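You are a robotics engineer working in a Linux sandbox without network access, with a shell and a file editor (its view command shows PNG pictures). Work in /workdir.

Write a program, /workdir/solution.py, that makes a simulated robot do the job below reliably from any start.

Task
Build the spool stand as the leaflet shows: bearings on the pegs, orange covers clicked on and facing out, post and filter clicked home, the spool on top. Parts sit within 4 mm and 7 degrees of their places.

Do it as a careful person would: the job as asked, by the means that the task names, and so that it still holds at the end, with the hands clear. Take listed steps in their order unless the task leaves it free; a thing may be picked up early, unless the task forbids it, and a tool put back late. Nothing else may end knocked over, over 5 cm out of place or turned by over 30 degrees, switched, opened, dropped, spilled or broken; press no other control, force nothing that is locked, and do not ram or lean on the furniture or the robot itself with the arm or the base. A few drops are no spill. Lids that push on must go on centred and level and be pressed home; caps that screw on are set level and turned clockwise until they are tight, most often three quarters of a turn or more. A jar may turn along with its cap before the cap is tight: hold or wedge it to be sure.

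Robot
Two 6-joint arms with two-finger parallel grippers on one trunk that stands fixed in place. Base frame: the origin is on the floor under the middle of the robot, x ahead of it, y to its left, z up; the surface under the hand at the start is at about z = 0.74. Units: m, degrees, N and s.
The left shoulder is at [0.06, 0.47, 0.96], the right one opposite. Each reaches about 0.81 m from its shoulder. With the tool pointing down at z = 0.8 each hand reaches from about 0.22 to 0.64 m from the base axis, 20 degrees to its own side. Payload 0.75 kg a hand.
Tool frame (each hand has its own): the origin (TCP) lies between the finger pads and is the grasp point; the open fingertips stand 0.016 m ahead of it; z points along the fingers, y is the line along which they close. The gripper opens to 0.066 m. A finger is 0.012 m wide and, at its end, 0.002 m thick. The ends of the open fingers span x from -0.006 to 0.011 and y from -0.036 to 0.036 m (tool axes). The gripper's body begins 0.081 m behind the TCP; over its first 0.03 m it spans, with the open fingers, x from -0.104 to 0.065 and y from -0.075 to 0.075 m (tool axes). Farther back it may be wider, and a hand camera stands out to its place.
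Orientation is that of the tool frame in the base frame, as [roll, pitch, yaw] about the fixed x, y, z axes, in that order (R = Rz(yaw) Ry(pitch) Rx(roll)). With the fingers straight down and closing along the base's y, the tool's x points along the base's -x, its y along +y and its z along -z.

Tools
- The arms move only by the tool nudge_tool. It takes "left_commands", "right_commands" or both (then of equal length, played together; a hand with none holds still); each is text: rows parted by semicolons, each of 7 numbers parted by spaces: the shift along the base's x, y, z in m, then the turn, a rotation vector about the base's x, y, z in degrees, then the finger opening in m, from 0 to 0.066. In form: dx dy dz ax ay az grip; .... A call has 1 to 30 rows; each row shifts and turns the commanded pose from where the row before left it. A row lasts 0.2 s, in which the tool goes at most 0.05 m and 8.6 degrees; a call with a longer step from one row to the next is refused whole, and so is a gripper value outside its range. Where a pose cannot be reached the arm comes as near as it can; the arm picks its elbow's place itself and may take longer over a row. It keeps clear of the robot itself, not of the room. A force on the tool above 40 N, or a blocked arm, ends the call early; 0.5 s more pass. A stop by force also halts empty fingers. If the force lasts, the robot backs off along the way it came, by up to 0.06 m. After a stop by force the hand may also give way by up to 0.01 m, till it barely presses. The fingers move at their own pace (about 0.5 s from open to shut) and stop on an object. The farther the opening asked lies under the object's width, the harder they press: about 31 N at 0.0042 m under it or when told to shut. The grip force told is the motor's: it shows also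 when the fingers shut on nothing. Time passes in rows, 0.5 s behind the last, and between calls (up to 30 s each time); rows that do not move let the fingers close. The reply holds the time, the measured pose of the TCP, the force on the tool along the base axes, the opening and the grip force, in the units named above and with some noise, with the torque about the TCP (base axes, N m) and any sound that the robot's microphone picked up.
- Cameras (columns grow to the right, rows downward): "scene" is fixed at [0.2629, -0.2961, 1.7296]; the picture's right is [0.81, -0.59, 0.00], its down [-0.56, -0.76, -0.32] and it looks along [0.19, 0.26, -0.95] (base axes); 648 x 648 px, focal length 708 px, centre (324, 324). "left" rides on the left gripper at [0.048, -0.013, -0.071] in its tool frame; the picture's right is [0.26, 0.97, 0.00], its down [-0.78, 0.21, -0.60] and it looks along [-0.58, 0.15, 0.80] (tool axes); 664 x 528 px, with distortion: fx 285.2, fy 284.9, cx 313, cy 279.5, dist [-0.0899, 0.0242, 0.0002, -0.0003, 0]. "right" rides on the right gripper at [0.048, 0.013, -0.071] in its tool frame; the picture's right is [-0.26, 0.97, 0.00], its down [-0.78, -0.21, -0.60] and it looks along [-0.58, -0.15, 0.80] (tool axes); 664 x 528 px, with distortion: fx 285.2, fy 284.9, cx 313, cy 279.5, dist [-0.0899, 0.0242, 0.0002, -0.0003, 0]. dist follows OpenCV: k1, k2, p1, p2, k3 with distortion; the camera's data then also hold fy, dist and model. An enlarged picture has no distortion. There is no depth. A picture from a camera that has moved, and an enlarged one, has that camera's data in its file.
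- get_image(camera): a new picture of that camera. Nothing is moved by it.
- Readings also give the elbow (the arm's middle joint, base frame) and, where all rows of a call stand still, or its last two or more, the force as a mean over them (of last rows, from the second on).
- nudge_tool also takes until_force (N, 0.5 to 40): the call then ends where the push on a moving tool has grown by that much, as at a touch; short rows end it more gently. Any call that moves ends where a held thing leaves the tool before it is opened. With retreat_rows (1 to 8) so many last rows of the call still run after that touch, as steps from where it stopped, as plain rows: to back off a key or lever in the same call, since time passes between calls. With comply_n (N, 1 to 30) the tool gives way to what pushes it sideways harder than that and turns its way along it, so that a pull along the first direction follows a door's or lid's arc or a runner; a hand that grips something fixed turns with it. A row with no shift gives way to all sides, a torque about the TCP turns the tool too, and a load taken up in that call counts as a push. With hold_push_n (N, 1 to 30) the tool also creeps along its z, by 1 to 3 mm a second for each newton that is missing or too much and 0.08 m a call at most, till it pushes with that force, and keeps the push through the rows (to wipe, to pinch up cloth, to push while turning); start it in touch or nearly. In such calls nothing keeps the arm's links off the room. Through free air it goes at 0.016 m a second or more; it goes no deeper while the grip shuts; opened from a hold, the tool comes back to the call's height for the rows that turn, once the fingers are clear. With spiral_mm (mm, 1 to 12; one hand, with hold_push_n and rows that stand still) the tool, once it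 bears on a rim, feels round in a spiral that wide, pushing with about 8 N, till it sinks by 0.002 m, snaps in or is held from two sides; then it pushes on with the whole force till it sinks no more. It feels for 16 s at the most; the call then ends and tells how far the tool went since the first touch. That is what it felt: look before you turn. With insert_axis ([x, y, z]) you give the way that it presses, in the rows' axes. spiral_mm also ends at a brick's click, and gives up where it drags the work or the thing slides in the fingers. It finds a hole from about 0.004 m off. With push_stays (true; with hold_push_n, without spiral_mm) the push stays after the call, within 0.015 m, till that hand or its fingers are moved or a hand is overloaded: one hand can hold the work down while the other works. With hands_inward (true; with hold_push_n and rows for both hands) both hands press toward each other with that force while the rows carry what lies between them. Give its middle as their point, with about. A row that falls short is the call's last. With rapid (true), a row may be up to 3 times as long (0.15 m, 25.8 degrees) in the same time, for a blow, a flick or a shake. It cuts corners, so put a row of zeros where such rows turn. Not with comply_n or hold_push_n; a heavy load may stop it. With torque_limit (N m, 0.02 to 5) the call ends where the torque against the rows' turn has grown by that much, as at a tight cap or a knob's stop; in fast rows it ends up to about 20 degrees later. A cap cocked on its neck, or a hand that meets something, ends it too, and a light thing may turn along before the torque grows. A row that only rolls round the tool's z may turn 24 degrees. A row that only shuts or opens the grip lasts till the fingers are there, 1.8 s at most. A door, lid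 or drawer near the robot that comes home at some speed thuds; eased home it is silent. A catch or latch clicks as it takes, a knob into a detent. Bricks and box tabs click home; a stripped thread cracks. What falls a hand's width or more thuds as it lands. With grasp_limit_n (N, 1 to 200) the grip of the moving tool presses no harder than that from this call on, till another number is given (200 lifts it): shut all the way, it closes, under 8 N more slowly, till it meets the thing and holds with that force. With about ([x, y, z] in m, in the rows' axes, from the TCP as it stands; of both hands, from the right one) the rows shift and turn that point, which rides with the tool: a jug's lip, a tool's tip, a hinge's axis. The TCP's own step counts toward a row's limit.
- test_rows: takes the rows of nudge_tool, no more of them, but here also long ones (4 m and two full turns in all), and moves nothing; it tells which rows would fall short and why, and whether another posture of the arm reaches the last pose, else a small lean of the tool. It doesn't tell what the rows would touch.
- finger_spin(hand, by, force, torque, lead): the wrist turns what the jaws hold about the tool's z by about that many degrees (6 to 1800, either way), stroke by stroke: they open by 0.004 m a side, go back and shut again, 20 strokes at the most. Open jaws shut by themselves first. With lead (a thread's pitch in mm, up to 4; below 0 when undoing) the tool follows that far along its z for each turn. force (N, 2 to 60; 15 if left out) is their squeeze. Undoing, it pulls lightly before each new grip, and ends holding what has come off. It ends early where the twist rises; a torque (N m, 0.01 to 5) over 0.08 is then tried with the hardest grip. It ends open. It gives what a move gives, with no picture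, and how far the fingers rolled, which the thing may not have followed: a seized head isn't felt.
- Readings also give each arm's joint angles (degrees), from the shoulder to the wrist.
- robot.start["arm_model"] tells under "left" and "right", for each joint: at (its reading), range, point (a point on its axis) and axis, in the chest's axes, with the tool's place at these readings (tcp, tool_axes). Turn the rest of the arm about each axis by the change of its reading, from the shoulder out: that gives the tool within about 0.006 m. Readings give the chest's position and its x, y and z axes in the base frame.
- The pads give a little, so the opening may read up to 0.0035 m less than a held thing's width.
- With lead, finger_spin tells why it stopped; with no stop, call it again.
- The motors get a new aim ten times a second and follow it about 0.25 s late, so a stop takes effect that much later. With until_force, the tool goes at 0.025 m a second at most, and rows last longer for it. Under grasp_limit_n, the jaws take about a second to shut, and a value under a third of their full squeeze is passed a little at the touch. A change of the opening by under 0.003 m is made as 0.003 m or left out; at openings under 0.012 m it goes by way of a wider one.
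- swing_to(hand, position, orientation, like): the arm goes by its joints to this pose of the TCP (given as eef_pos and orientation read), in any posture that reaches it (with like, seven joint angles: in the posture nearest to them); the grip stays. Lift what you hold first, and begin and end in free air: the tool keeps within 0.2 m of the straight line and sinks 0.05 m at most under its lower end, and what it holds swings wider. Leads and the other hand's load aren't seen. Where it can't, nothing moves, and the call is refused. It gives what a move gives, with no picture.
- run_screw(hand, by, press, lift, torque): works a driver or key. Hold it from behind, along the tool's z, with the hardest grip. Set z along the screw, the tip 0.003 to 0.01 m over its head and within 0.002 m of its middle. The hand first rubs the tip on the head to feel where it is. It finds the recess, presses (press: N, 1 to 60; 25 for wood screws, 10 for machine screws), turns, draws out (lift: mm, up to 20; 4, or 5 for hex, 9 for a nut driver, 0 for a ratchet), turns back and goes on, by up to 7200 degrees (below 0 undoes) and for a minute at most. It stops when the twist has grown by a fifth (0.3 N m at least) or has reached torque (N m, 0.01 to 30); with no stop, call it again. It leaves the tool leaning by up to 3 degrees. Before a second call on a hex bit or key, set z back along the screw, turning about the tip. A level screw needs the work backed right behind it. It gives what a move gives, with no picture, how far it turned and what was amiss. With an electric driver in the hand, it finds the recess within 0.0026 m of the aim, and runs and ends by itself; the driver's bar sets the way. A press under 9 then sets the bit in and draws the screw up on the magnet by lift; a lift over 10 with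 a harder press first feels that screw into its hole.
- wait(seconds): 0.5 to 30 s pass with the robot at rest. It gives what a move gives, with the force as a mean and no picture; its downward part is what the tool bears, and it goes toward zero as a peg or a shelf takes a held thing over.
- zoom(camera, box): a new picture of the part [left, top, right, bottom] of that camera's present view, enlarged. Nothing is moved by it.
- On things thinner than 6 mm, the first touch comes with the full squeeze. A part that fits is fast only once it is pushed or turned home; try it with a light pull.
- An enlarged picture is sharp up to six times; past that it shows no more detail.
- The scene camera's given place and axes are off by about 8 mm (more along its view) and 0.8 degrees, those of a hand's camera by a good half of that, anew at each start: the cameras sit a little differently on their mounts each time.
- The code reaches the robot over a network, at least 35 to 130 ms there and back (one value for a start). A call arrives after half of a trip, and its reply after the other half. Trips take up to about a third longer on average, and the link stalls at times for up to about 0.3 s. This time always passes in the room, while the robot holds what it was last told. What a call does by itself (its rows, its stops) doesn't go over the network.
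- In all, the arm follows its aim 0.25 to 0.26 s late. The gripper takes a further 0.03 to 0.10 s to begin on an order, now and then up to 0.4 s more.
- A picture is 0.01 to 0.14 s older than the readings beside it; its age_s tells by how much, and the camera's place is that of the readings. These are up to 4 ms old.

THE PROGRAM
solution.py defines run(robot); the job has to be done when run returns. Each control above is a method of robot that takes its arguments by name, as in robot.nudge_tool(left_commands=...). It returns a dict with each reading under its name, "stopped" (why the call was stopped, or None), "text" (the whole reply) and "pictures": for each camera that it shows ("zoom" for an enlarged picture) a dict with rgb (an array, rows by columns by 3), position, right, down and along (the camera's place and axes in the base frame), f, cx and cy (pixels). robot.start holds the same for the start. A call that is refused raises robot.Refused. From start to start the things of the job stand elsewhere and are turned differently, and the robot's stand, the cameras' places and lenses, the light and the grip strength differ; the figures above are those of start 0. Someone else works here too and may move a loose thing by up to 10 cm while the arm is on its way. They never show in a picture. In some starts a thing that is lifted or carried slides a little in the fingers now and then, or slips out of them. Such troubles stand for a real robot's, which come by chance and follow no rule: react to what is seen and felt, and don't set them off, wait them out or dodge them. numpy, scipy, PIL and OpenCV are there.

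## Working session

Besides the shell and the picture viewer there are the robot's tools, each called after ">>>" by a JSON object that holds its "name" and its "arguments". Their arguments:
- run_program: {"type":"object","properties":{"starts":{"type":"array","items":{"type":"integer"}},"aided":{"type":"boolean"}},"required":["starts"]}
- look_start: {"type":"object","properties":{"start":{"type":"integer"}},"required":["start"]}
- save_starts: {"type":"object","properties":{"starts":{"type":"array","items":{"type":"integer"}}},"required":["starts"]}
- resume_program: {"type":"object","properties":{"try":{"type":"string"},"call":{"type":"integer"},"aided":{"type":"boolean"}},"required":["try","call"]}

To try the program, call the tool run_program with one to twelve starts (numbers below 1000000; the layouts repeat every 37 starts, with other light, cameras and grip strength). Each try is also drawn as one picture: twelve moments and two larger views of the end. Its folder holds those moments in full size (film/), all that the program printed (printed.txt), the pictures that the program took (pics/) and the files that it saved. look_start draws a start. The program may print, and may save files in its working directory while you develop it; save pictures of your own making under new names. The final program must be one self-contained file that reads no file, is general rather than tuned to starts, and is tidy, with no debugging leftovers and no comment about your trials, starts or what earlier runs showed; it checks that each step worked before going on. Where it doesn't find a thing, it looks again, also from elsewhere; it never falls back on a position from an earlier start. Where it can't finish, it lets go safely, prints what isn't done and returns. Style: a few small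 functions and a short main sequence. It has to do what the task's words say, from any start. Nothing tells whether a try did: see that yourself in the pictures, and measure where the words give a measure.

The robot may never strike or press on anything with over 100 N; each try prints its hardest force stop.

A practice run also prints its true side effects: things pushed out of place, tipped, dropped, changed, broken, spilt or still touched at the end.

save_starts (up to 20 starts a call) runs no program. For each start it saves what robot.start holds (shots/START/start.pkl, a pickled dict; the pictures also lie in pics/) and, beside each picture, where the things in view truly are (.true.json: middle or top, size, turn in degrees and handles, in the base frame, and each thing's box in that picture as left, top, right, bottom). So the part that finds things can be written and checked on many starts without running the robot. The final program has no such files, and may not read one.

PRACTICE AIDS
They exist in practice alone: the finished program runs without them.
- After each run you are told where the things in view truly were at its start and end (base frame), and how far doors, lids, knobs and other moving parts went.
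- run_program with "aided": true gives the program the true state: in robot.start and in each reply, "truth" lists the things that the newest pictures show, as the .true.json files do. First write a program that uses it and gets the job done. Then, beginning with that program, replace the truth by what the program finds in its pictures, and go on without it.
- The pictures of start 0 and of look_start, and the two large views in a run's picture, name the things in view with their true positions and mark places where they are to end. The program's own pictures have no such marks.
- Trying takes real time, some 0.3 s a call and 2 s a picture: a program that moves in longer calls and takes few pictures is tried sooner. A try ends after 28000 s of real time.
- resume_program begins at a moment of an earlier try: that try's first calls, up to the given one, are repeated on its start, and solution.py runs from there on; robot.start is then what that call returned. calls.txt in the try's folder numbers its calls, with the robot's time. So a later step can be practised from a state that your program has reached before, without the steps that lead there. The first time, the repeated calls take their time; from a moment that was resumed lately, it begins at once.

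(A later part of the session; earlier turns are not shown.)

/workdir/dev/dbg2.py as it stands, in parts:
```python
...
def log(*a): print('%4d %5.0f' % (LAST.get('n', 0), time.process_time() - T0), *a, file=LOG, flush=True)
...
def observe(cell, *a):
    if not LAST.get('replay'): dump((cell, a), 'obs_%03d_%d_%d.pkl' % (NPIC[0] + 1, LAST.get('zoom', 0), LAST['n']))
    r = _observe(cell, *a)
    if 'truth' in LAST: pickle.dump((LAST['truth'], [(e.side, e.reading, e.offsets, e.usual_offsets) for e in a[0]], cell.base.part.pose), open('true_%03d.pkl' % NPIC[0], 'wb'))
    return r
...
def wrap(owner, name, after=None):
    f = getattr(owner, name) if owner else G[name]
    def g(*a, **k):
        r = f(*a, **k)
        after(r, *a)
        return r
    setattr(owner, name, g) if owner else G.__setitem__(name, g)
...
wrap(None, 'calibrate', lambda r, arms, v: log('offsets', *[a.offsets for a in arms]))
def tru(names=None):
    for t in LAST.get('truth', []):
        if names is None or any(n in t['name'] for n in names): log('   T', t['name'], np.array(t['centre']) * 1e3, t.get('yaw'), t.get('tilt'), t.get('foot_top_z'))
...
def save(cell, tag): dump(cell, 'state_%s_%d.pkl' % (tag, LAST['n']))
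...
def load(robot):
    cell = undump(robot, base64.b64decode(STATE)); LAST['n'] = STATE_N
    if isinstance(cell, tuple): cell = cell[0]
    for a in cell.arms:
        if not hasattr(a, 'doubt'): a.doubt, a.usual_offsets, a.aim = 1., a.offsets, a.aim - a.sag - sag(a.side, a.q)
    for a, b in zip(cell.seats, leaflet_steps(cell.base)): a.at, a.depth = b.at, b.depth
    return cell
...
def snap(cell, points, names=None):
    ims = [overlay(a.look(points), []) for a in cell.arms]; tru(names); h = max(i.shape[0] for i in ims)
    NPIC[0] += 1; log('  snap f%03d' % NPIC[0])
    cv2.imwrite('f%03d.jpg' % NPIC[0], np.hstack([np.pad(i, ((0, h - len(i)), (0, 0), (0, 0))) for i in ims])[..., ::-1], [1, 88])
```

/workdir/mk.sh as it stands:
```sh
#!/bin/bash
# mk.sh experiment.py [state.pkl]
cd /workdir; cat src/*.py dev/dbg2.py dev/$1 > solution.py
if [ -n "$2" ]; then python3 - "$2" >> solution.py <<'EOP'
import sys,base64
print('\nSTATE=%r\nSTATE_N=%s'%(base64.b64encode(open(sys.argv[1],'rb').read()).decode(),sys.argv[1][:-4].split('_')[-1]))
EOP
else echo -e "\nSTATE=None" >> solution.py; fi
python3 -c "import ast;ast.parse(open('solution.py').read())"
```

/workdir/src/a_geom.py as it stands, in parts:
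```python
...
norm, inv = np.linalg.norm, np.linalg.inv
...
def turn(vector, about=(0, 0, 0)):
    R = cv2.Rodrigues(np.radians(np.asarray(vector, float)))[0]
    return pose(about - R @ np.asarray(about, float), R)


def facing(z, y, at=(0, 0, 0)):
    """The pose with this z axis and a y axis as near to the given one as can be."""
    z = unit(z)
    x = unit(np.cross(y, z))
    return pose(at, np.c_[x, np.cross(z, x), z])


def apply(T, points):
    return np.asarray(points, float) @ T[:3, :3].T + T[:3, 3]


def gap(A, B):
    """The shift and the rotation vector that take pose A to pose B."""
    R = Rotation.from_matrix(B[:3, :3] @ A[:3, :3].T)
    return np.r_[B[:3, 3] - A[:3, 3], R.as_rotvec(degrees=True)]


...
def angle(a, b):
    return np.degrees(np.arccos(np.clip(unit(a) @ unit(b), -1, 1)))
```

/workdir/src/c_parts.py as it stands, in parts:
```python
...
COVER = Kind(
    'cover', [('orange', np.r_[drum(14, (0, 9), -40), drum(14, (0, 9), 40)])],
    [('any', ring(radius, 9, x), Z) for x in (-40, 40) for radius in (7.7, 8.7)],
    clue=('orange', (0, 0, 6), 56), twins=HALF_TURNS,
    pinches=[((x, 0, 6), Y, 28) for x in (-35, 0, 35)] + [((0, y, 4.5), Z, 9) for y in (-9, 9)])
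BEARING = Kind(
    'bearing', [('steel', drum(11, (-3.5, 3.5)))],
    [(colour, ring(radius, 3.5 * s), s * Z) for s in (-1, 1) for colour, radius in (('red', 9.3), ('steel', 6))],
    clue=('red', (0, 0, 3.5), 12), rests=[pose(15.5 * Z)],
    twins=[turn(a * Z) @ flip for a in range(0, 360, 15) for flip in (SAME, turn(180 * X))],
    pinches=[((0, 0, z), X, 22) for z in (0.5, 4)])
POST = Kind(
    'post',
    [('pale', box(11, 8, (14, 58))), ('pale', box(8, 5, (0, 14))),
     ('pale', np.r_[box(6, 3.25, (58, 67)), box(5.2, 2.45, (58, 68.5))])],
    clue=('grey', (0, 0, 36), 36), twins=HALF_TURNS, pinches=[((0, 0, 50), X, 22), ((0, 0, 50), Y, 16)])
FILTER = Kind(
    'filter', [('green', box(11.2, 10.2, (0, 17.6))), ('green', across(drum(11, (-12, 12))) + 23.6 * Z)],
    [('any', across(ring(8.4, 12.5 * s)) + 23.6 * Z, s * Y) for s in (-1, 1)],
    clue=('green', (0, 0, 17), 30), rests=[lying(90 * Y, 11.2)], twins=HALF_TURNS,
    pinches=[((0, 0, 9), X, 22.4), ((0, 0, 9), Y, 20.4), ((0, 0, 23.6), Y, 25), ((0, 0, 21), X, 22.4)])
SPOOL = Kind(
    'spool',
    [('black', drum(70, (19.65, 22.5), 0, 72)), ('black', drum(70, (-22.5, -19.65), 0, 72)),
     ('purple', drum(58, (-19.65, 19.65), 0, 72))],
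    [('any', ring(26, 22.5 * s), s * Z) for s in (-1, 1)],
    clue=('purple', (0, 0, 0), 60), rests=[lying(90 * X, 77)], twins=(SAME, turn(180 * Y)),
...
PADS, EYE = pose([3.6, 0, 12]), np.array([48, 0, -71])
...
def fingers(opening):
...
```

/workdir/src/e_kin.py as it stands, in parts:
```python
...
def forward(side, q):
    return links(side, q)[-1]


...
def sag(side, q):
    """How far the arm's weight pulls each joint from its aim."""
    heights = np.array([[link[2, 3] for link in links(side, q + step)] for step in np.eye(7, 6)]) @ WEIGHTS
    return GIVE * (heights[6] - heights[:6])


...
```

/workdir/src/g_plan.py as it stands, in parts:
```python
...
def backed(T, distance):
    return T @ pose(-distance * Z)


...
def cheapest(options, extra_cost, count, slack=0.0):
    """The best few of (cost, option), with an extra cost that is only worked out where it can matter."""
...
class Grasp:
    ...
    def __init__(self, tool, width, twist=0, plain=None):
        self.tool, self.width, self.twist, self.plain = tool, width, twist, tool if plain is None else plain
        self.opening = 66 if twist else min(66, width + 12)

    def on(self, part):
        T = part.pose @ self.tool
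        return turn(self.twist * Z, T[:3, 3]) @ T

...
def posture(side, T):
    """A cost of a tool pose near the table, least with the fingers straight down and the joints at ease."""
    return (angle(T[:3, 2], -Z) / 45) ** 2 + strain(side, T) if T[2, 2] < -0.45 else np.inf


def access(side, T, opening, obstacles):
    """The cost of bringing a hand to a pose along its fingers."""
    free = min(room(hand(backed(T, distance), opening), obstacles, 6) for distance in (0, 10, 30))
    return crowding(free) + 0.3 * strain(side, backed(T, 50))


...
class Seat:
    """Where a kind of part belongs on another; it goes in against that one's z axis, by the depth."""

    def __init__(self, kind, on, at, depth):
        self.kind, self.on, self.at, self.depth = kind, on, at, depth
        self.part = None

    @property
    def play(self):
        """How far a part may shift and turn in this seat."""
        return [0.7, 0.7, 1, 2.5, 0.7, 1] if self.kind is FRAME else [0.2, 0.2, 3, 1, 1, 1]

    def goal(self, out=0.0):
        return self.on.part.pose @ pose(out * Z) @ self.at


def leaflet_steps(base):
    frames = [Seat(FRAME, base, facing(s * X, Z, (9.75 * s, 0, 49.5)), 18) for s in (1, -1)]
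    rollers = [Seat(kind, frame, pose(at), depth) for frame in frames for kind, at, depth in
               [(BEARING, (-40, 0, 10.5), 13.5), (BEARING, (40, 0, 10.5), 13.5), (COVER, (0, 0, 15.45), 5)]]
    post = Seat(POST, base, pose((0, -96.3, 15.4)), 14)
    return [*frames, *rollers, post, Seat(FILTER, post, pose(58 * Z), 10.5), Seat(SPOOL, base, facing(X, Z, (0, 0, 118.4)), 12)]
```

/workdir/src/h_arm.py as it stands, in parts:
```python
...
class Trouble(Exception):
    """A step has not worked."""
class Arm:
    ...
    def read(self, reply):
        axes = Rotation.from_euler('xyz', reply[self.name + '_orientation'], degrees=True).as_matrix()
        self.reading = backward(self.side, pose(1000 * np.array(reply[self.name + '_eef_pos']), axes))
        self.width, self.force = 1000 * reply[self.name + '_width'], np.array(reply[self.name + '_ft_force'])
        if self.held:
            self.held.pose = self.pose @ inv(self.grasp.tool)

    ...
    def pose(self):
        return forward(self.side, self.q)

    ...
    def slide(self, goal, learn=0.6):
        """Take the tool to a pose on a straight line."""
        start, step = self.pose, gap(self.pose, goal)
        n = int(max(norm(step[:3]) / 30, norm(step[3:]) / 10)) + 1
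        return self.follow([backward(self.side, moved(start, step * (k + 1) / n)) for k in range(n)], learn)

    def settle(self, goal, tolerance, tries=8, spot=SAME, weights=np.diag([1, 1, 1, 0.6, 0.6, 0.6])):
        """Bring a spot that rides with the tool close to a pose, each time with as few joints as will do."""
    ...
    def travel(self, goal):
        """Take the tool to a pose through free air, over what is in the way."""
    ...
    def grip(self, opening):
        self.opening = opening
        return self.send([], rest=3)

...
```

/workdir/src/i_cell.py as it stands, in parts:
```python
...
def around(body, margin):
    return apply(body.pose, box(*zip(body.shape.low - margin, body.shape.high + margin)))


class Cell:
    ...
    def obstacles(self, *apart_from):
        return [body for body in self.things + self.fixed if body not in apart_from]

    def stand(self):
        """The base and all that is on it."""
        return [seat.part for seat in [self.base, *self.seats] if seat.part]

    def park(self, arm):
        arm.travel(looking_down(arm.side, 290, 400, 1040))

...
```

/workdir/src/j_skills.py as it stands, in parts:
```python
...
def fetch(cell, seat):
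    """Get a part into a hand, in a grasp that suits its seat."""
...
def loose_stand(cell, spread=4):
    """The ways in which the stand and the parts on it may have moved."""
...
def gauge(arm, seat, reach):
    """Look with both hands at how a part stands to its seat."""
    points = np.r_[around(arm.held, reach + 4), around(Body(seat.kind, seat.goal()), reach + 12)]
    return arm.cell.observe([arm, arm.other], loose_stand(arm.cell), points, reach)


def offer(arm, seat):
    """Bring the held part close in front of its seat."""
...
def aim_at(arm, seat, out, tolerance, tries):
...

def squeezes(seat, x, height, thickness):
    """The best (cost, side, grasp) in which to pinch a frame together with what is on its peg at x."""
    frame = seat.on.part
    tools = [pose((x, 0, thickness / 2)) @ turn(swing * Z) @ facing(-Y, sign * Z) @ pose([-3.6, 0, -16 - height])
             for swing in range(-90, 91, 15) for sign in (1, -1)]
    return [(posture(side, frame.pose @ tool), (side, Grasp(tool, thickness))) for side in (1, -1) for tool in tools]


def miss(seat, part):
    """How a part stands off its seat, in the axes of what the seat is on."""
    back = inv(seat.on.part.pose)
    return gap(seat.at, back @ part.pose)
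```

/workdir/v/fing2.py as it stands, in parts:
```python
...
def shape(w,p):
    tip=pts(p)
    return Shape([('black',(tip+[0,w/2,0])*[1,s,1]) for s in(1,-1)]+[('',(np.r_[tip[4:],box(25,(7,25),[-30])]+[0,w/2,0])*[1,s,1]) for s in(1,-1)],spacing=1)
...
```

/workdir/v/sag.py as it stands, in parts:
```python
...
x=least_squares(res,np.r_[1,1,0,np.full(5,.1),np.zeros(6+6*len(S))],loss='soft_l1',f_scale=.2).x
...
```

```bash
cd /workdir && ls runs/021_start11/*.pkl | grep state; grep -n "BEARING, (-40" src/g_plan.py; grep "  fit" runs/021_start11/log.txt | cut -c1-200 | sed -n 10,22p; cat dev/e3.py
```

```text
runs/021_start11/state_end_541.pkl
runs/021_start11/state_held3_358.pkl
runs/021_start11/state_near3_371.pkl
182:               [(BEARING, (-40, 0, 10.5), 13.5), (BEARING, (40, 0, 10.5), 13.5), (COVER, (0, 0, 15.45), 5)]]
 366    35   fit f010  bas 0.67 fra 0.68 fra 0.69 bea 0.84 fra[ 0.4 -0.4 0.6 1.1 -0.5 -0.5] L[ 0.9 -2.6 -1.  0.1 -0. -0.5]
 368    36   fit f011  bas 0.45 fra 0.78 fra 0.85 bea 0.92 bea 0.88 fin 0.82 fra[-0.6 -0.8 -2. -1.1 -0.8 2.5]
 371    37   fit f012  bas 0.45 fra 0.79 fra 0.82 bea 0.93 bea 0.84 fin 0.82
 379    38   fit f013  bas 0.46 fra 0.78 fra 0.85 bea 0.92 bea 0.83 fin 0.81
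 383    39   fit f014  bas 0.46 fra 0.79 fra 0.83 bea 0.93 bea 0.83 fin 0.81 fra[-0. -0.1 -0.9 -1.5 0.1 -0.1]
 387    41   fit f015  bas 0.48 fra 0.78 fra 0.82 bea 0.93 bea 0.85 fin 0.82 fra[-0. -0.1 -0.3 -1.  0.4 0.1]
 391    42   fit f016  bas 0.47 fra 0.76 fra 0.84 bea 0.91 bea 0.88 fin 0.83 fra[-0.5 0.1 -0.4 -0.9 0.2 -0.3]
 395    43   fit f017  bas 0.46 fra 0.79 fra 0.79 bea 0.92 bea 0.84 fin 0.80 fra[-0.1 0.2 0.8 2. -0.5 0.6]
 400    44   fit f018  bas 0.48 fra 0.80 fra 0.82 bea 0.92 bea 0.86 fin 0.80 fra[ 0.7 -0.1 0.5 1.1 0. -0.4]
 406    46   fit f019  bas 0.46 fra 0.80 fra 0.83 bea 0.93 bea 0.81 fin 0.82
 414    47   fit f020  bas 0.45 fra 0.81 fra 0.82 bea 0.92 bea 0.85 fin 0.81 fra[ 0. -0. -0.7 -1.2 0. -0. ]
 418    48   fit f021  bas 0.45 fra 0.81 fra 0.79 bea 0.93 bea 0.81 fin 0.80
 422    49   fit f022  bas 0.48 fra 0.81 fra 0.79 bea 0.93 bea 0.82 fin 0.80
def hand_over(giver, grasp):
    cell, taker, part = giver.cell, giver.other, giver.held
    _, place = meeting(giver.side, giver.grasp, grasp, cell.obstacles(part))
    giver.travel(place @ giver.grasp.tool)
    check_hold(giver)
    before = giver.grasp
    giver.held = None
    s = lambda: snap(cell, around(part, 14), ['ball'])
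    g = taker.grip
    def grip(o): s(); g(o)
    taker.grip = grip
    take(taker, part, grasp, [5, 5, 5, 1.5, 1.5, 1.5]); del taker.grip
    s()
    taker.held, taker.grasp = part, Grasp(grasp.tool, grasp.width)
    giver.grip(before.opening)
    log(giver.pose[:3,3], taker.pose[:3,3])
    s()
    giver.slide(backed(giver.pose, 10)); s()
    giver.slide(backed(giver.pose, 40)); s()
    raise Trouble('end')
def experiment(robot):
    cell = load(robot)
    fetch(cell, cell.seats[2])
```

```bash
cd /workdir && export OMP_NUM_THREADS=1 OPENBLAS_NUM_THREADS=1 && cat v/sag.py; cat > v/stiff.py <<'E'
import sys,glob
for f in ('a_geom','e_kin'): exec(open(f'/workdir/src/{f}.py').read())
np.set_printoptions(suppress=True,precision=3,linewidth=170)
for side in (1,-1):
  A=[];b=[]
  for r in sys.argv[1:]:
    for row in np.loadtxt(glob.glob(f'/workdir/runs/{r}*/moves.txt')[0],ndmin=2):
        if row[0]!=side: continue
        aim,q,F=row[8:14],row[14:20],row[20:23]
        J=np.array([gap(forward(side,q),forward(side,q+.01*e)) for e in np.eye(6)])/.01  # per deg
        J=J*[1e-3,1e-3,1e-3,np.pi/180,np.pi/180,np.pi/180]/(np.pi/180)
        W=np.linalg.inv(J)
        d=np.radians(aim+sag(side,q)-q)
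        if np.linalg.cond(J)>60: continue
        A.append(np.c_[-(W*d)[:3],W[:3]]); b.append(F)
  A=np.vstack(A);b=np.concatenate(b);x=np.linalg.lstsq(A,b,rcond=None)[0]
  print(side,len(b)//3,'K',x[:6],'bias',x[6:],'rms',(A@x-b).std(),b.std())
E
python3 v/stiff.py 017 018 019 020 021
```

```text
exec(open('/workdir/v/h.py').read())
import sys
R=[np.loadtxt(f,ndmin=2) for a in sys.argv[1:] for f in glob.glob(f'/workdir/runs/{a}*/moves.txt')]
def levers(s,q):
    L=links(s,q); ax=[s*L[0][:3,2],L[1][:3,1],L[2][:3,1],s*L[3][:3,0],L[4][:3,1],s*L[5][:3,0]]
    pts=[L[2][:3,3],L[4][:3,3],L[6][:3,3],apply(L[6],[100,0,0])]
    return np.array([[np.cross(p-L[j][:3,3],-Z)@ax[j]/100 for p in pts] for j in range(6)])
S=[]
for D in R:
  for s in (-1,1):
    d=D[(D[:,0]==s)&(D[:,1]==0)&(abs(D[:,14:20]-D[:,2:8]).max(1)>1)]
    S.append((s,d[:,2:8],[forward(s,a) for a in d[:,8:14]],d[:,14:20],np.array([levers(s,q) for q in d[:,14:20]])))
def res(x,show=False):
    m=np.r_[x[0],x[1],1,x[2]]; k=np.r_[0,x[3:8]]; play=x[8:14]; out=[]
    for i,(s,before,aims,read,F) in enumerate(S):
        o=x[14+6*i:20+6*i]
        cmd=np.array([backward(s,pose(o[:3])@A@turn(o[3:])) for A in aims])
        r=read-cmd-(F@m)*k+play*np.sign(read-before); ok=abs(read-before)>.6
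        out.append(np.where(ok,r,np.nan))
    out=np.vstack(out)
    if show: print('med',np.nanmedian(abs(out),0),'p90',np.nanpercentile(abs(out),90,axis=0))
    return np.r_[np.nan_to_num(out).ravel(),x[14:]*.01]
x=least_squares(res,np.r_[1,1,0,np.full(5,.1),np.zeros(6+6*len(S))],loss='soft_l1',f_scale=.2).x
print('m',x[:3],'k',x[3:8],'play',x[8:14]); print(x[14:].reshape(-1,6)); res(x,True)
1 245 K [  80.445  111.457   94.32    11.578 -107.632  -41.062] bias [-0.965 -0.479 -0.467  1.867 -0.49   0.729] rms 3.6626065176245906 4.889188530525213
-1 62 K [ 32.608 156.513 141.159 -50.425 -67.844  11.579] bias [ 0.206  0.456  0.244  0.206  0.516 -0.2  ] rms 2.847226842865051 5.753055987638342
```

```bash
cd /workdir && python3 - <<'E'
p='src/j_skills.py'; s=open(p).read()
i=s.index('def squeezes(')
s=s[:i]+'''def miss(seat, part):
    """How far a part stands out of its seat, and how far its ends are off to the side."""
    off = gap(seat.at, inv(seat.on.part.pose) @ part.pose)
    return off[2], norm(off[:2]) + np.radians(abs(off[5])) * seat.span


def start_in(arm, seat):
    """Line the held part up with its seat and feed it in by small steps, till the cameras show that it stays in."""
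    inside = 0
    for step in range(24):
        gauge(arm, seat, 3 if step else 4)
        out, aside = miss(seat, arm.held)
        inside = inside + 1 if out < seat.depth - seat.bite and aside < 1.4 else 0
        if inside == 2:
            return
        if out > seat.depth + 4.5 or aside > 3:
            arm.slide(seat.goal(seat.depth + 3) @ arm.grasp.tool)
            aim_at(arm, seat, seat.depth + 3, 1, 4)
        elif out > seat.depth + 2 or aside > 1.4:
            aim_at(arm, seat, seat.depth + 0.5, 0.7, 6)
        else:
            aim_at(arm, seat, out - 2.5, 0.8, 2)
    raise Trouble(f'the {arm.held.shape.name} does not go in')


def let_go(arm, seat):
    arm.slide(arm.pose, 0)
    seat.part, arm.held = arm.held, None
    arm.grip(min(66, arm.grasp.width + 8))
    arm.slide(backed(arm.pose, 45))


def pincer(cell, frame, x):
    """The arm that can best pinch a frame at a peg, with its fingertips' pose in the frame's axes."""
    options = [(posture(arm.side, frame.pose @ tips @ inv(PADS)), (arm, tips))
               for arm in cell.arms for swing in range(-60, 61, 15) for sign in (1, -1)
               for tips in [pose(x * X) @ turn(swing * Z) @ facing(-Y, sign * Z)]]
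    return cheapest(options, lambda o: access(o[0].side, frame.pose @ o[1] @ inv(PADS), 40, cell.obstacles(*cell.stand())), 1)[0][1]


def squeeze(cell, seat, x, pinches):
    """Pinch a frame together with a part on its peg at x, at some (aside, deep); gives the last width.

    The stand is too light to push against, so the force has to stay between the fingers.
    """
    frame, part = seat.on.part, seat.part
    arm, tips = pincer(cell, frame, x)
    cell.park(arm.other)
    thick = apply(inv(frame.pose) @ part.pose, part.shape.corners)[:, 2].max()
    for k, (aside, deep) in enumerate(pinches):
        def tool(lift):
            return frame.pose @ pose((thick / 2 - 1) * Z) @ tips @ pose([aside - 3.6, 0, deep - lift - 16])
        arm.opening = thick + 12
        if k == 0:
            arm.travel(tool(45))
            cell.observe([arm], loose_stand(cell), around(frame, 20), 12)
            arm.slide(tool(20))
        else:
            arm.slide(tool(7))
        cell.observe([arm], loose_stand(cell), around(frame, 12), 4)
        arm.slide(tool(0))
        arm.settle(tool(0), 1, 3)
        arm.grip(0)
        width = arm.width
        arm.grip(arm.width + 14)
        arm.slide(backed(arm.pose, 7))
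        if aside:
            part.pose = seat.goal(max(0, width + 0.8 - (seat.at[2, 3] + part.shape.high[2])))
        yield width
    arm.slide(backed(arm.pose, 40))
'''
open(p,'w').write(s)
p='src/g_plan.py'; s=open(p).read()
s=s.replace('''    def __init__(self, kind, on, at, depth):
        self.kind, self.on, self.at, self.depth = kind, on, at, depth
        self.part = None
''','''    def __init__(self, kind, on, at, depth):
        self.kind, self.on, self.at, self.depth = kind, on, at, depth
        self.part = None

    @property
    def bite(self):
        return 1.3

    @property
    def span(self):
        return 40 if self.kind is COVER else 0
''')
open(p,'w').write(s)
p='dev/dbg2.py'; s=open(p).read()
s=s.replace("def tru(","wrap(None, 'gauge', lambda r, arm, seat, reach: log('MISS', gap(seat.at, inv(seat.on.part.pose) @ arm.held.pose), 'tilt %.0f %.0f' % (angle(arm.held.pose[:3, 2], Z), angle(seat.on.part.pose[:3, 2], Z))))\ndef tru(")
open(p,'w').write(s)
E
cat > dev/e6.py <<'E'
def experiment(robot):
    cell = load(robot); seat = cell.seats[3]; arm = cell.arm(1)
    start_in(arm, seat); let_go(arm, seat); save(cell, 'tip')
    for w in squeeze(cell, seat, 40, [(0, 3), (10.5, 0), (-10.5, 0), (10.5, 0)]): log('SQ', w); tru(['ball'])
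    save(cell, 'done3'); seat = cell.seats[4]
    arm = fetch(cell, seat); save(cell, 'held4')
    offer(arm, seat); save(cell, 'near4')
    try: start_in(arm, seat)
    finally: tru(); save(cell, 'in4')
E
./mk.sh e6.py runs/021_start11/state_near3_371.pkl
```

```text
(no output)
```

>>> {"name": "resume_program", "arguments": {"try": "021_start11", "call": 371, "aided": true}}

```text
start 11: the program ran to its end; ended at 830 s after 125 calls; force stops 0; side effects: ss cover0 is still touched; picture: runs/022_start11/film.png
truly, at the start (base frame, m): stand base middle [0.383, -0.115, 0.756], turned 89.0 degrees; roller frame middle [0.536, 0.338, 0.75], turned 112.0 degrees; ball bearing middle [0.49, 0.225, 0.755], turned -90.0 degrees; ball bearing middle [0.49, 0.173, 0.755], turned -90.0 degrees; roller frame middle [0.552, 0.086, 0.75], turned 94.0 degrees; ball bearing middle [0.49, 0.121, 0.755], turned -90.0 degrees; ball bearing middle [0.49, 0.069, 0.755], turned -90.0 degrees; small spool middle [0.47, -0.326, 0.817], turned -1.0 degrees; frame cover middle [0.392, 0.089, 0.744], turned 51.0 degrees; frame cover middle [0.302, 0.197, 0.744], turned 150.0 degrees; guide post middle [0.301, -0.276, 0.78], turned -96.0 degrees; dust filter middle [0.399, -0.254, 0.751], turned -16.0 degrees; post holder middle [0.301, -0.276, 0.749], turned -96.0 degrees; bearing rack middle [0.49, 0.147, 0.748], turned -90.0 degrees; spool chock middle [0.47, -0.326, 0.75], turned -91.0 degrees
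truly, at the end (base frame, m): stand base middle [0.391, -0.124, 0.756], turned 81.0 degrees; roller frame middle [0.366, -0.14, 0.779], turned -9.0 degrees; ball bearing middle [0.333, -0.093, 0.789], turned 170.0 degrees; ball bearing middle [0.49, 0.173, 0.755], turned -90.0 degrees; roller frame middle [0.372, -0.1, 0.779], turned 171.0 degrees; ball bearing middle [0.489, 0.121, 0.755], turned -90.0 degrees; ball bearing middle [0.411, -0.105, 0.789], turned -24.0 degrees; small spool middle [0.47, -0.326, 0.817], turned -1.0 degrees; frame cover middle [0.374, -0.088, 0.788], turned 171.0 degrees; frame cover middle [0.302, 0.197, 0.744], turned 150.0 degrees; guide post middle [0.301, -0.276, 0.78], turned -96.0 degrees; dust filter middle [0.399, -0.254, 0.751], turned -16.0 degrees; post holder middle [0.301, -0.276, 0.749], turned -96.0 degrees; bearing rack middle [0.489, 0.147, 0.748], turned -90.0 degrees; spool chock middle [0.47, -0.326, 0.75], turned -91.0 degrees; leaflet middle [0.759, -0.11, 0.873], turned -108.0 degrees
```

```bash
cd /workdir && grep -v "joints allow\|  fit\|settle\|T ball bearing \[4[89]" runs/022_start11/log.txt | cut -c1-170 | tail -100
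```

```text
 373     1 MISS [ 0.3 -0.2 16.6 -0.5 -0.4  0.4] tilt 92 92
 381     3 MISS [-0.5  2.  15.4  0.1  0.1  0.6] tilt 93 92
 385     4 MISS [ 0.4 -0.1 13.7  0.2 -0.4  0.6] tilt 93 92
 388     5 MISS [-0.3  0.3 12.3  0.8 -0.4  0.4] tilt 93 92
 392     6 MISS [-0.2 -0.1 11.9  4.4 -0.4  0.4] tilt 94 89
 396     7 MISS [ 0.3 -0.5 11.3  6.4 -0.3  0.4] tilt 94 88
 397     7  slide right [340.  -85.3 805. ] miss [0. 0. 0. 0. 0. 0.] F [ 0.1 -0.5  0.8]
 398     7  grip right 30 30.7 F [-1.5 -4.4  0.3]
 399     7  slide right [342.1 -71.4 847.8] miss [-0.2 -0.4 -3.8 -0.2  0.2  0.2] F [ 1.4 -0.3 -6.5]
 400     7  travel left [ 290.  400. 1040.] miss [-0.5 -1.7  1.3  0.1  0.  -0.2] q [ 18. -24. 118.  -1.  84.  18.]
 401     7  travel right [ 342.  -102.9  848.2] miss [-1.4  0.3 -0.3 -0.3 -0.2 -0.2] q [52. 28. 91.  1. 59. 58.]
 403     7  slide right [342.1 -97.8 823.3] miss [-0.  -2.8  1.   0.3  0.1  0.1] F [-5.8 -8.7  2.6]
 405     8  slide right [342.1 -98.  803.5] miss [ 2.9  0.5 -0.3  0.4 -0.1 -0. ] F [ -6.4 -10.4   2.2]
 407     8  grip right 0 19.6 F [-1.7 -4.2 -1.1]
 408     8  grip right 33.599999999999994 33.5 F [ 3.2  3.  -2.1]
 409     8  slide right [342.2 -98.7 810.3] miss [-0.4 -0.2 -0.2  0.   0.   0.1] F [ 1.6  1.9 -6.4]
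 409     8 SQ 19.599999999999998
 409     8    T ball bearing [333. -88. 788.] 152.0 80 [0.773, 0.803]
 409     8    T ball bearing [ 411. -109.  789.] -20.0 93 [0.776, 0.802]
 410     8  slide right [331.7 -96.6 813.5] miss [-0.4  1.2 -0.9  0.1  0.1  0.1] F [ 8.3 12.4 -5.2]
 412     9  slide right [332.  -95.8 805.9] miss [ 0.5 -0.7  0.7 -0.1 -0.   0.2] F [ -6.5 -10.7   2.3]
 415     9  grip right 0 15.9 F [-4.1 -6.6  5. ]
 416     9  grip right 29.9 29.9 F [-1.  -2.5  3. ]
 417     9  slide right [332.6 -95.3 812.5] miss [-1.7 -0.1 -0.2 -0.1  0.1 -0. ] F [ 0.   0.5 -7.6]
 417     9 SQ 15.9
 417     9    T ball bearing [332. -94. 789.] 170.0 88 [0.774, 0.803]
 417     9    T ball bearing [ 411. -109.  789.] -20.0 93 [0.776, 0.802]
 418     9  slide right [352.9 -97.6 812.8] miss [ 1.2 -1.   1.6 -0.2  0.1 -0. ] F [ -8.1 -11.2   1.1]
 420     9  slide right [352.9 -96.6 805.2] miss [ 0.1  1.7  0.8  0.2 -0.1 -0.2] F [-5.8 -8.6  3.1]
 422     9  grip right 0 13.6 F [ 1.3  0.4 -0.3]
 423     9  grip right 27.6 27.6 F [ 4.4  6.5 -1.2]
 424     9  slide right [354.2 -97.  812.7] miss [-1.4  0.3 -2.2 -0.2  0.   0.2] F [ 1.3  0.7 -7.9]
 424     9 SQ 13.6
 424     9    T ball bearing [333. -94. 789.] 176.0 89 [0.774, 0.803]
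 424     9    T ball bearing [ 411. -108.  789.] -21.0 93 [0.776, 0.802]
 425     9  slide right [332.1 -93.5 812.1] miss [-1.4  1.5  0.1  0.3  0.  -0. ] F [ 8.4 12.9 -4.7]
 427    10  slide right [333.2 -91.5 804.8] miss [ 0.8 -0.3  0.7 -0.1  0.1  0.2] F [-6.6 -9.1  3.1]
 429    10  grip right 0 13.2 F [ 1.7  3.5 -0.5]
 430    10  grip right 27.2 27.2 F [ 3.   4.5 -1.7]
 431    10  slide right [333.7 -90.7 812.3] miss [ 0.2 -0.5 -0.9 -0.2  0.1 -0. ] F [ 0.3  0.3 -6.6]
 431    10 SQ 13.2
 431    10    T ball bearing [333. -94. 789.] 166.0 89 [0.774, 0.803]
 431    10    T ball bearing [ 412. -106.  789.] -21.0 93 [0.776, 0.802]
 432    10  slide right [334.3 -88.5 851.3] miss [ 0.9 -0.3 -0.4 -0.1 -0.1  0.1] F [ 1.  -0.3 -6.9]
 432    12 route cover 5.8 -1 at [31.4  0.  21. ] z [ 0.  0. -1.] y [ 0. -1.  0.] w 28 tw 0 => at [-3.6 22.   4.5] z [-0. -1.  0.] y [0. 0. 1.] w 9 tw 0
 433    12  travel right [ 290. -400. 1040.] miss [-1.5  2.3 -0.2  0.2  0.3  0. ] q [ 18. -24. 118.  -1.  84.  18.]
 434    12  travel left [419.3 114.1 811. ] miss [-1.9 -1.5  1.1 -0.2 -0.1  0.1] q [ 45.  40.  78.   0.  62. -84.]
 436    12  slide left [419.  113.7 783. ] miss [ 1.8  1.2  0.3  0.3 -0.1  0. ] F [-8.5  9.2  2.8]
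 439    12  slide left [418.8 114.2 761.1] miss [ 0.7  0.8 -0.6 -0.   0.2 -0.2] F [ 1.6 -2.1  4. ]
 445    12  grip left 0 27.1 F [ 0.  -0.3 -0.4]
 446    12  slide left [418.9 113.8 780.3] miss [ 0.9 -1.1  1.8 -0.3 -0.3 -0.1] F [ 5.1 -4.7 -6.5]
 447    12  slide left [419.8 112.6 817. ] miss [-1.3  1.6 -3.9  0.2  0.4 -0. ] F [ 0.5 -1.9 -6.7]
 448    13   hold left at [31.2 -0.  20.5] z [-0.  0. -1.] y [ 0. -1. -0.] w 28 tw 0
 448    13 route cover 4.3 -1 at [31.2 -0.  20.5] z [-0.  0. -1.] y [ 0. -1. -0.] w 28 tw 0 => at [-3.6 22.   4.5] z [-0. -1.  0.] y [0. 0. 1.] w 9 tw 0
 449    13  travel left [382.6  43.5 887.8] miss [ 1.8  0.5  1.8 -0.3  0.   0.1] q [41. 26. 99. 61. 38. -3.]
 450    13  travel right [419.1 -18.2 929.6] miss [-1.1 -0.8  3.   0.1 -0.4 -0.2] q [41. 29. 85. 49. 44. 11.]
 453    14  slide right [421.    1.8 909.3] miss [ 1.5 -0.8  1.9  0.1 -0.1 -0.1] F [-9.8 -9.9  1.8]
 459    14  slide right [420.9  17.1 894. ] miss [ 1.5  2.1  1.4  0.2 -0.3  0.1] F [-9.8 -9.5  2.2]
 465    15  grip right 0 7.9 F [-5.  -4.7 -0.7]
 466    15  grip left 40 40.1 F [ 9.9 -8.6 -4.6]
 467    15  slide left [385.6  79.7 925.1] miss [ 1.3  1.9 -0.4 -0.2 -0.1  0.2] F [ 9.6 -7.1 -4.5]
 468    15  travel left [ 290.  400. 1040.] miss [-1.6 -0.3 -0.8  0.2  0.4  0.1] q [ 18. -24. 118.  -1.  84.  18.]
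 469    15   hold right at [-3.9 21.4  4.6] z [ 0. -1. -0.] y [-0. -0.  1.] w 9 tw 0
 469    15 route cover 1.1 1 at [-3.9 21.4  4.6] z [ 0. -1. -0.] y [-0. -0.  1.] w 9 tw 0 => None
 470    15  travel right [386.3 -77.3 853.8] miss [ 1.3 -0.9 -3.8 -0.2  0.4 -0.1] q [51. 41. 68. -1. 75. 59.]
 472    16  travel left [435.7 109.2 970.8] miss [ 0.3 -0.9 -0.5  0.4 -0.1  0.2] q [ 22.  31. 101.  98.  74.  45.]
 473    16  slide right [387.2 -78.2 808.5] miss [-0.7  1.3  0.8 -0.3 -0.  -0. ] F [1.3 1.9 3.9]
 476    18 MISS [ 0.8 -0.2 11.4  0.7 -0.  -1.9] tilt 94 93
 477    18  slide right [387.1 -81.2 809.7] miss [-0.4 -0.8 -2.1 -0.1 -0.   0.1] F [ 9.7 13.5 -1.8]
 480    19 MISS [-0.5  0.8  7.4 -0.2 -0.1 -0.1] tilt 93 93
 488    20 MISS [-0.  -0.1  3.9  0.4 -0.1 -0.5] tilt 93 93
 492    22 MISS [ 0.1 -0.4  3.1  0.8 -0.1  0.1] tilt 93 92
 496    23 MISS [-0.2 -0.1  2.1 -0.3 -0.2 -0. ] tilt 93 93
 496    23    T stand base [ 391. -124.  756.] 81.0 0 [0.74, 0.773]
 496    23    T roller frame [ 366. -140.  779.] -9.0 90 [0.755, 0.803]
 496    23    T ball bearing [333. -93. 789.] 170.0 89 [0.774, 0.803]
 496    23    T roller frame [ 372. -100.  779.] 171.0 93 [0.754, 0.803]
 496    23    T ball bearing [ 411. -105.  789.] -24.0 93 [0.776, 0.802]
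 496    23    T small spool [ 470. -326.  817.] -1.0 90 [0.747, 0.887]
 496    23    T frame cover [374. -88. 788.] 171.0 93 [0.773, 0.803]
 496    23    T frame cover [302. 197. 744.] 150.0 0 [0.74, 0.749]
 496    23    T guide post [ 301. -276.  780.] -96.0 0 [0.745, 0.814]
 496    23    T dust filter [ 399. -254.  751.] -16.0 90 [0.74, 0.762]
 496    23    T post holder [ 301. -276.  749.] -96.0 0 [0.74, 0.759]
 496    23    T bearing rack [489. 147. 748.] -90.0 0 [0.74, 0.757]
 496    23    T spool chock [ 470. -326.  750.] -91.0 0 [0.74, 0.76]
 496    23    T leaflet [ 759. -110.  873.] -108.0 0 [0.74, 1.005]
```

```bash
cd /workdir && cat > dev/e7.py <<'E'
def experiment(robot):
    cell = load(robot); seat = cell.seats[4]; arm = cell.arm(1)
    for k in range(3):
        aim_at(arm, seat, miss(seat, arm.held)[0] - 2.5, .8, 2); gauge(arm, seat, 3)
    let_go(arm, seat); snap(cell, around(seat.part, 20), ['cover']); save(cell, 'tip')
    for x in (-40, 40, -40):
        for w in squeeze(cell, seat, x, [(0, 4)]): log('SQ', w); tru(['cover', 'roller'])
    snap(cell, around(seat.part, 20)); save(cell, 'done4')
E
./mk.sh e7.py runs/022_start11/state_in4_496.pkl
```

```text
(no output)
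```

>>> {"name": "resume_program", "arguments": {"try": "022_start11", "call": 496, "aided": true}}

```text
start 11: the program ran to its end; ended at 906 s after 50 calls; force stops 0; side effects: none; picture: runs/023_start11/film.png
truly, at the start (base frame, m): stand base middle [0.383, -0.115, 0.756], turned 89.0 degrees; roller frame middle [0.536, 0.338, 0.75], turned 112.0 degrees; ball bearing middle [0.49, 0.225, 0.755], turned -90.0 degrees; ball bearing middle [0.49, 0.173, 0.755], turned -90.0 degrees; roller frame middle [0.552, 0.086, 0.75], turned 94.0 degrees; ball bearing middle [0.49, 0.121, 0.755], turned -90.0 degrees; ball bearing middle [0.49, 0.069, 0.755], turned -90.0 degrees; small spool middle [0.47, -0.326, 0.817], turned -1.0 degrees; frame cover middle [0.392, 0.089, 0.744], turned 51.0 degrees; frame cover middle [0.302, 0.197, 0.744], turned 150.0 degrees; guide post middle [0.301, -0.276, 0.78], turned -96.0 degrees; dust filter middle [0.399, -0.254, 0.751], turned -16.0 degrees; post holder middle [0.301, -0.276, 0.749], turned -96.0 degrees; bearing rack middle [0.49, 0.147, 0.748], turned -90.0 degrees; spool chock middle [0.47, -0.326, 0.75], turned -91.0 degrees
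truly, at the end (base frame, m): stand base middle [0.389, -0.127, 0.756], turned 82.0 degrees; roller frame middle [0.365, -0.144, 0.779], turned -8.0 degrees; ball bearing middle [0.33, -0.097, 0.789], turned 172.0 degrees; ball bearing middle [0.49, 0.173, 0.755], turned -90.0 degrees; roller frame middle [0.37, -0.104, 0.779], turned 172.0 degrees; ball bearing middle [0.489, 0.121, 0.755], turned -90.0 degrees; ball bearing middle [0.409, -0.109, 0.789], turned -21.0 degrees; small spool middle [0.47, -0.326, 0.817], turned -1.0 degrees; frame cover middle [0.371, -0.094, 0.788], turned 172.0 degrees; frame cover middle [0.302, 0.197, 0.744], turned 150.0 degrees; guide post middle [0.301, -0.276, 0.78], turned -96.0 degrees; dust filter middle [0.399, -0.254, 0.751], turned -16.0 degrees; post holder middle [0.301, -0.276, 0.749], turned -96.0 degrees; spool chock middle [0.47, -0.326, 0.75], turned -91.0 degrees; bearing rack middle [0.489, 0.147, 0.748], turned -90.0 degrees; leaflet middle [0.759, -0.11, 0.873], turned -108.0 degrees
```

```bash
cd /workdir && grep -v "joints allow\|settle\|T ball bearing \[4[89]" runs/023_start11/log.txt | cut -c1-190 | tail -100
```

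```text
 500     2   fit f001  bas 0.81 fra 0.69 fra 0.94 bea 0.53 bea 0.63 cov 0.89 fin 0.91 cov[-0.1 -0.2 -0. -1.1 0. -0.1]
 500     2 MISS [ 0.3 -0.2  1.5 -0.5 -0.2  0.2] tilt 93 94
 504     3   fit f002  bas 0.83 fra 0.67 fra 0.93 bea 0.57 bea 0.67 cov 0.90 fin 0.91 bas[-1.6 0.5 0. -0. -0.  0.4] cov[ 0. -0.2 -0. -1.3 -0.1 -0.1]
 504     3 MISS [ 0.4 -0.1  1.6 -0.3 -0.2  0.1] tilt 94 94
 508     5   fit f003  bas 0.81 fra 0.71 fra 0.88 bea 0.65 bea 0.70 cov 0.90 fin 0.91 bas[-1.8 0.5 0.  0.  0.  0.5] cov[ 0. -0.2 0.4 -1.3 -0.  0.1]
 508     5 MISS [ 0.4  0.1  1.8  0.2 -0.3  0.1] tilt 94 94
 509     5  slide right [381.1 -90.9 810.2] miss [-0.   0.1  0.1 -0.  -0.1 -0. ] F [ 4.9  8.3 -0.4]
 510     5  grip right 17 16.8 F [ 4.7  6.2 -1.3]
 511     5  slide right [382.5 -86.9 854.9] miss [-1.8 -4.8 -2.5 -0.7  0.4  0.2] F [ 1.8  0.7 -6.1]
 513     5    T frame cover [371. -92. 788.] 172.0 93 [0.774, 0.802]
 513     5    T frame cover [302. 197. 744.] 150.0 0 [0.74, 0.749]
 513     5   snap f004
 514     5  travel left [ 290.  400. 1040.] miss [ 0.3  1.1 -0.9  0.   0.2  0.1] q [ 17. -24. 118.  -1.  84.  18.]
 515     5  travel right [ 419.  -103.2  846.9] miss [ 0.5 -2.1  2.5 -0.3  0.1 -0.4] q [47. 41. 69. -3. 74. 56.]
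 516     6   fit f005  bas 0.90 fra 0.77 fra 0.78 bea 0.68 bea 0.64 cov 0.96 bea[-0.  0. -1.7 0.2 0.1 -0. ]
 517     6  slide right [ 419.7 -106.1  821.7] miss [-0.7  1.4 -1.6  0.  -0.   0.2] F [1.6 2.1 4.1]
 518     7   fit f006  bas 0.87 fra 0.76 fra 0.83 bea 0.44 bea 0.73 cov 0.94 fra[-0.1 -0.2 -0.1 -1.4 0.1 0.5] bea[-0.  0.  1.4 -0.4 -0.1 -0. ]
 519     7  slide right [ 420.1 -107.5  801.5] miss [ 0.5  1.1  0.1  0.1 -0.4  0.1] F [1.3 2.1 3.8]
 521     7    > heard: snap
 521     7  grip right 0 23.3 F [-1.4 -2.1 -2.6]
 522     7  grip right 37.3 37.3 F [-5.8 -5.8 -0.4]
 523     7  slide right [ 419.  -108.4  808.7] miss [ 0.   0.4 -1.  -0.1  0.2  0.4] F [ 0.3  1.1 -7.8]
 523     7 SQ 23.3
 523     7    T roller frame [ 365. -144.  779.] -8.0 90 [0.755, 0.803]
 523     7    T roller frame [ 370. -104.  779.] 172.0 93 [0.754, 0.803]
 523     7    T frame cover [371. -92. 788.] 172.0 93 [0.774, 0.802]
 523     7    T frame cover [302. 197. 744.] 150.0 0 [0.74, 0.749]
 524     7  slide right [ 419.7 -105.7  847.7] miss [-0.4 -0.7 -1.5 -0.   0.   0.1] F [ 0.4  1.1 -6.7]
 525     7  travel left [ 290.  400. 1040.] miss [ 0.5 -0.  -0.1  0.2 -0.2 -0.3] q [ 18. -24. 118.  -1.  83.  18.]
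 526     7  travel right [341.3 -94.7 846.9] miss [-1.   1.3 -0.1 -0.3  0.1 -0.1] q [54. 32. 84. -1. 66. 62.]
 527     8   fit f007  bas 0.95 fra 0.79 fra 0.71 bea 0.59 bea 0.44 cov 0.94 cov[-0.1 0.1 -1.8 -0.1 0.4 0. ] R[ 0.7 -1. -0.8 -0.1 0.4 -0. ]
 528     8  slide right [340.8 -95.  821.7] miss [ 0.6 -1.2  0.5  0.2 -0.3 -0.1] F [1.3 1.  4.4]
 529     8   fit f008  bas 0.89 fra 0.80 fra 0.72 bea 0.79 bea 0.78 cov 0.97
 530     8  slide right [340.3 -95.9 801.9] miss [ 0.5 -0.7 -0.1  0.3 -0.1  0. ] F [0.8 1.2 3.4]
 531     8  grip right 0 23.4 F [-1.6 -1.4  3.4]
 532     8  grip right 37.400000000000006 37.4 F [1.7 1.8 3.3]
 533     8  slide right [339.8 -96.2 808.1] miss [-0.7  0.1 -1.  -0.   0.3 -0.1] F [ 0.9 -0.5 -7.6]
 533     8 SQ 23.400000000000002
 533     8    T roller frame [ 365. -144.  779.] -8.0 90 [0.755, 0.803]
 533     8    T roller frame [ 370. -104.  779.] 172.0 93 [0.754, 0.803]
 533     8    T frame cover [371. -94. 788.] 172.0 93 [0.774, 0.803]
 533     8    T frame cover [302. 197. 744.] 150.0 0 [0.74, 0.749]
 534     8  slide right [339.7 -94.7 847. ] miss [ 1.   0.   0.5  0.  -0.   0.4] F [ 0.   1.  -7.3]
 535     8  travel left [ 290.  400. 1040.] miss [-1.  -0.3 -0.7 -0.2  0.4  0.3] q [ 18. -24. 118.  -1.  84.  18.]
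 536     8  travel right [ 419.6 -105.8  847.1] miss [ 1.3 -2.   2.6  0.  -0.4 -0.1] q [46. 39. 71. -2. 71. 54.]
 537     9   fit f009  bas 0.89 fra 0.76 fra 0.77 bea 0.73 bea 0.52 cov 0.96 fra[-0.6 0.1 -0.1 1.8 -0.2 -0. ] bea[-0. -0. -0.5 1.1 0.  0. ]
 538     9  slide right [ 419.9 -106.6  821.9] miss [-1.7  1.9 -0.7 -0.   0.1 -0. ] F [ -9.6 -10.9   2.8]
 539    10   fit f010  bas 0.92 fra 0.77 fra 0.83 bea 0.62 bea 0.67 cov 0.93 fra[-0.2 -0.2 -0. -1.5 0.1 0.6]
 540    10  slide right [ 419.9 -108.3  801.5] miss [-0.2  0.6 -0.6 -0.  -0.   0. ] F [1.4 1.  4.5]
 541    10  grip right 0 23.4 F [-4.5 -4.5  5.2]
 542    10  grip right 37.400000000000006 37.4 F [1.3 1.3 4.5]
 543    10  slide right [ 420.1 -107.2  807.3] miss [-0.3  0.4 -1.6 -0.1  0.4 -0.1] F [ 1.2 -0.2 -6.9]
 543    10 SQ 23.400000000000002
 543    10    T roller frame [ 365. -144.  779.] -8.0 90 [0.755, 0.803]
 543    10    T roller frame [ 370. -104.  779.] 172.0 93 [0.754, 0.803]
 543    10    T frame cover [371. -94. 788.] 172.0 93 [0.774, 0.803]
 543    10    T frame cover [302. 197. 744.] 150.0 0 [0.74, 0.749]
 544    10  slide right [ 420.7 -105.1  845.6] miss [-0.6  0.5 -1.7  0.1  0.   0.2] F [ 0.2 -0.4 -6.6]
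 546    10    T stand base [ 389. -127.  756.] 82.0 0 [0.74, 0.773]
 546    10    T roller frame [ 365. -144.  779.] -8.0 90 [0.755, 0.803]
 546    10    T ball bearing [330. -97. 789.] 172.0 89 [0.774, 0.803]
 546    10    T roller frame [ 370. -104.  779.] 172.0 93 [0.754, 0.803]
 546    10    T ball bearing [ 409. -109.  789.] -21.0 93 [0.776, 0.802]
 546    10    T small spool [ 470. -326.  817.] -1.0 90 [0.747, 0.887]
 546    10    T frame cover [371. -94. 788.] 172.0 93 [0.774, 0.803]
 546    10    T frame cover [302. 197. 744.] 150.0 0 [0.74, 0.749]
 546    10    T guide post [ 301. -276.  780.] -96.0 0 [0.745, 0.814]
 546    10    T dust filter [ 399. -254.  751.] -16.0 90 [0.74, 0.762]
 546    10    T post holder [ 301. -276.  749.] -96.0 0 [0.74, 0.759]
 546    10    T spool chock [ 470. -326.  750.] -91.0 0 [0.74, 0.76]
 546    10    T bearing rack [489. 147. 748.] -90.0 0 [0.74, 0.757]
 546    10    T leaflet [ 759. -110.  873.] -108.0 0 [0.74, 1.005]
 546    10   snap f011
```

```bash
cd /workdir && python3 - <<'E'
p='src/g_plan.py'; s=open(p).read()
s=s.replace("        return 1.3\n","        return 1.3 if self.kind is BEARING else 2.5\n")
s=s.replace("Seat(SPOOL, base, facing(X, Z, (0, 0, 118.4)), 12)","Seat(SPOOL, base, facing(X, Z, (0, 0, 119.9)), 4)")
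open(p,'w').write(s)
E
cat > dev/e8.py <<'E'
def experiment(robot):
    cell = load(robot)
    for i, seat in enumerate(cell.seats):
        if seat.part: continue
        arm = next((a for a in cell.arms if a.held), None) or fetch(cell, seat); save(cell, 'held%d' % i)
        offer(arm, seat); start_in(arm, seat); save(cell, 'in%d' % i)
        if seat.kind in (POST, FILTER):
            for out in (5, 2, -2, -6, -10, -14, -18, -22):
                r = arm.slide(seat.goal(out) @ arm.grasp.tool, 0); log('OUT', out); gauge(arm, seat, 3); tru(['post', 'filter'])
                if 'heard' in r['text']: break
        let_go(arm, seat)
        if seat.kind is BEARING:
            for w in squeeze(cell, seat, seat.at[0, 3], [(0, 4), (10.5, 0), (-10.5, 0), (10.5, 0)]): log('SQ', w)
        if seat.kind is COVER:
            for w in squeeze(cell, seat, 40, [(0, 4)]): log('SQ', w)
        snap(cell, around(seat.part, 20), [seat.kind.name]); save(cell, 'done%d' % i)
E
./mk.sh e8.py runs/023_start11/state_done4_546.pkl
```

```text
(no output)
```

>>> {"name": "resume_program", "arguments": {"try": "023_start11", "call": 546, "aided": true}}

```text
start 11: the program ran to its end; ended at 1154 s after 130 calls; force stops 0; side effects: ss bearing2 is still touched; picture: runs/024_start11/film.png
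truly, at the start (base frame, m): stand base middle [0.383, -0.115, 0.756], turned 89.0 degrees; roller frame middle [0.536, 0.338, 0.75], turned 112.0 degrees; ball bearing middle [0.49, 0.225, 0.755], turned -90.0 degrees; ball bearing middle [0.49, 0.173, 0.755], turned -90.0 degrees; roller frame middle [0.552, 0.086, 0.75], turned 94.0 degrees; ball bearing middle [0.49, 0.121, 0.755], turned -90.0 degrees; ball bearing middle [0.49, 0.069, 0.755], turned -90.0 degrees; small spool middle [0.47, -0.326, 0.817], turned -1.0 degrees; frame cover middle [0.392, 0.089, 0.744], turned 51.0 degrees; frame cover middle [0.302, 0.197, 0.744], turned 150.0 degrees; guide post middle [0.301, -0.276, 0.78], turned -96.0 degrees; dust filter middle [0.399, -0.254, 0.751], turned -16.0 degrees; post holder middle [0.301, -0.276, 0.749], turned -96.0 degrees; bearing rack middle [0.49, 0.147, 0.748], turned -90.0 degrees; spool chock middle [0.47, -0.326, 0.75], turned -91.0 degrees
truly, at the end (base frame, m): stand base middle [0.388, -0.131, 0.756], turned 83.0 degrees; roller frame middle [0.363, -0.148, 0.779], turned -7.0 degrees; ball bearing middle [0.328, -0.101, 0.789], turned 173.0 degrees; ball bearing middle [0.323, -0.145, 0.789], turned -8.0 degrees; roller frame middle [0.368, -0.107, 0.779], turned 173.0 degrees; ball bearing middle [0.39, 0.034, 0.883], turned -20.0 degrees; ball bearing middle [0.407, -0.112, 0.789], turned -21.0 degrees; small spool middle [0.47, -0.326, 0.817], turned -1.0 degrees; frame cover middle [0.369, -0.097, 0.788], turned 173.0 degrees; frame cover middle [0.302, 0.197, 0.744], turned 150.0 degrees; guide post middle [0.301, -0.276, 0.78], turned -96.0 degrees; dust filter middle [0.399, -0.254, 0.751], turned -16.0 degrees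; bearing rack middle [0.489, 0.147, 0.748], turned -90.0 degrees; post holder middle [0.301, -0.276, 0.749], turned -96.0 degrees; spool chock middle [0.47, -0.326, 0.75], turned -91.0 degrees; leaflet middle [0.759, -0.11, 0.873], turned -108.0 degrees
^^^^^^^^^^^^^^^^^^^^
        [taker, giver], [], around(part, reach + 15), reach))
        ^^^^^^^^^^^^^^^^^^^^^^^^^^^^^^^^^^^^^^^^^^^^^^^^^^^^^
  File "solution.py", line 1093, in take
    raise Trouble(f'the grip on the {part.shape.name} missed')
<run_path>.Trouble: the grip on the bearing missed
```

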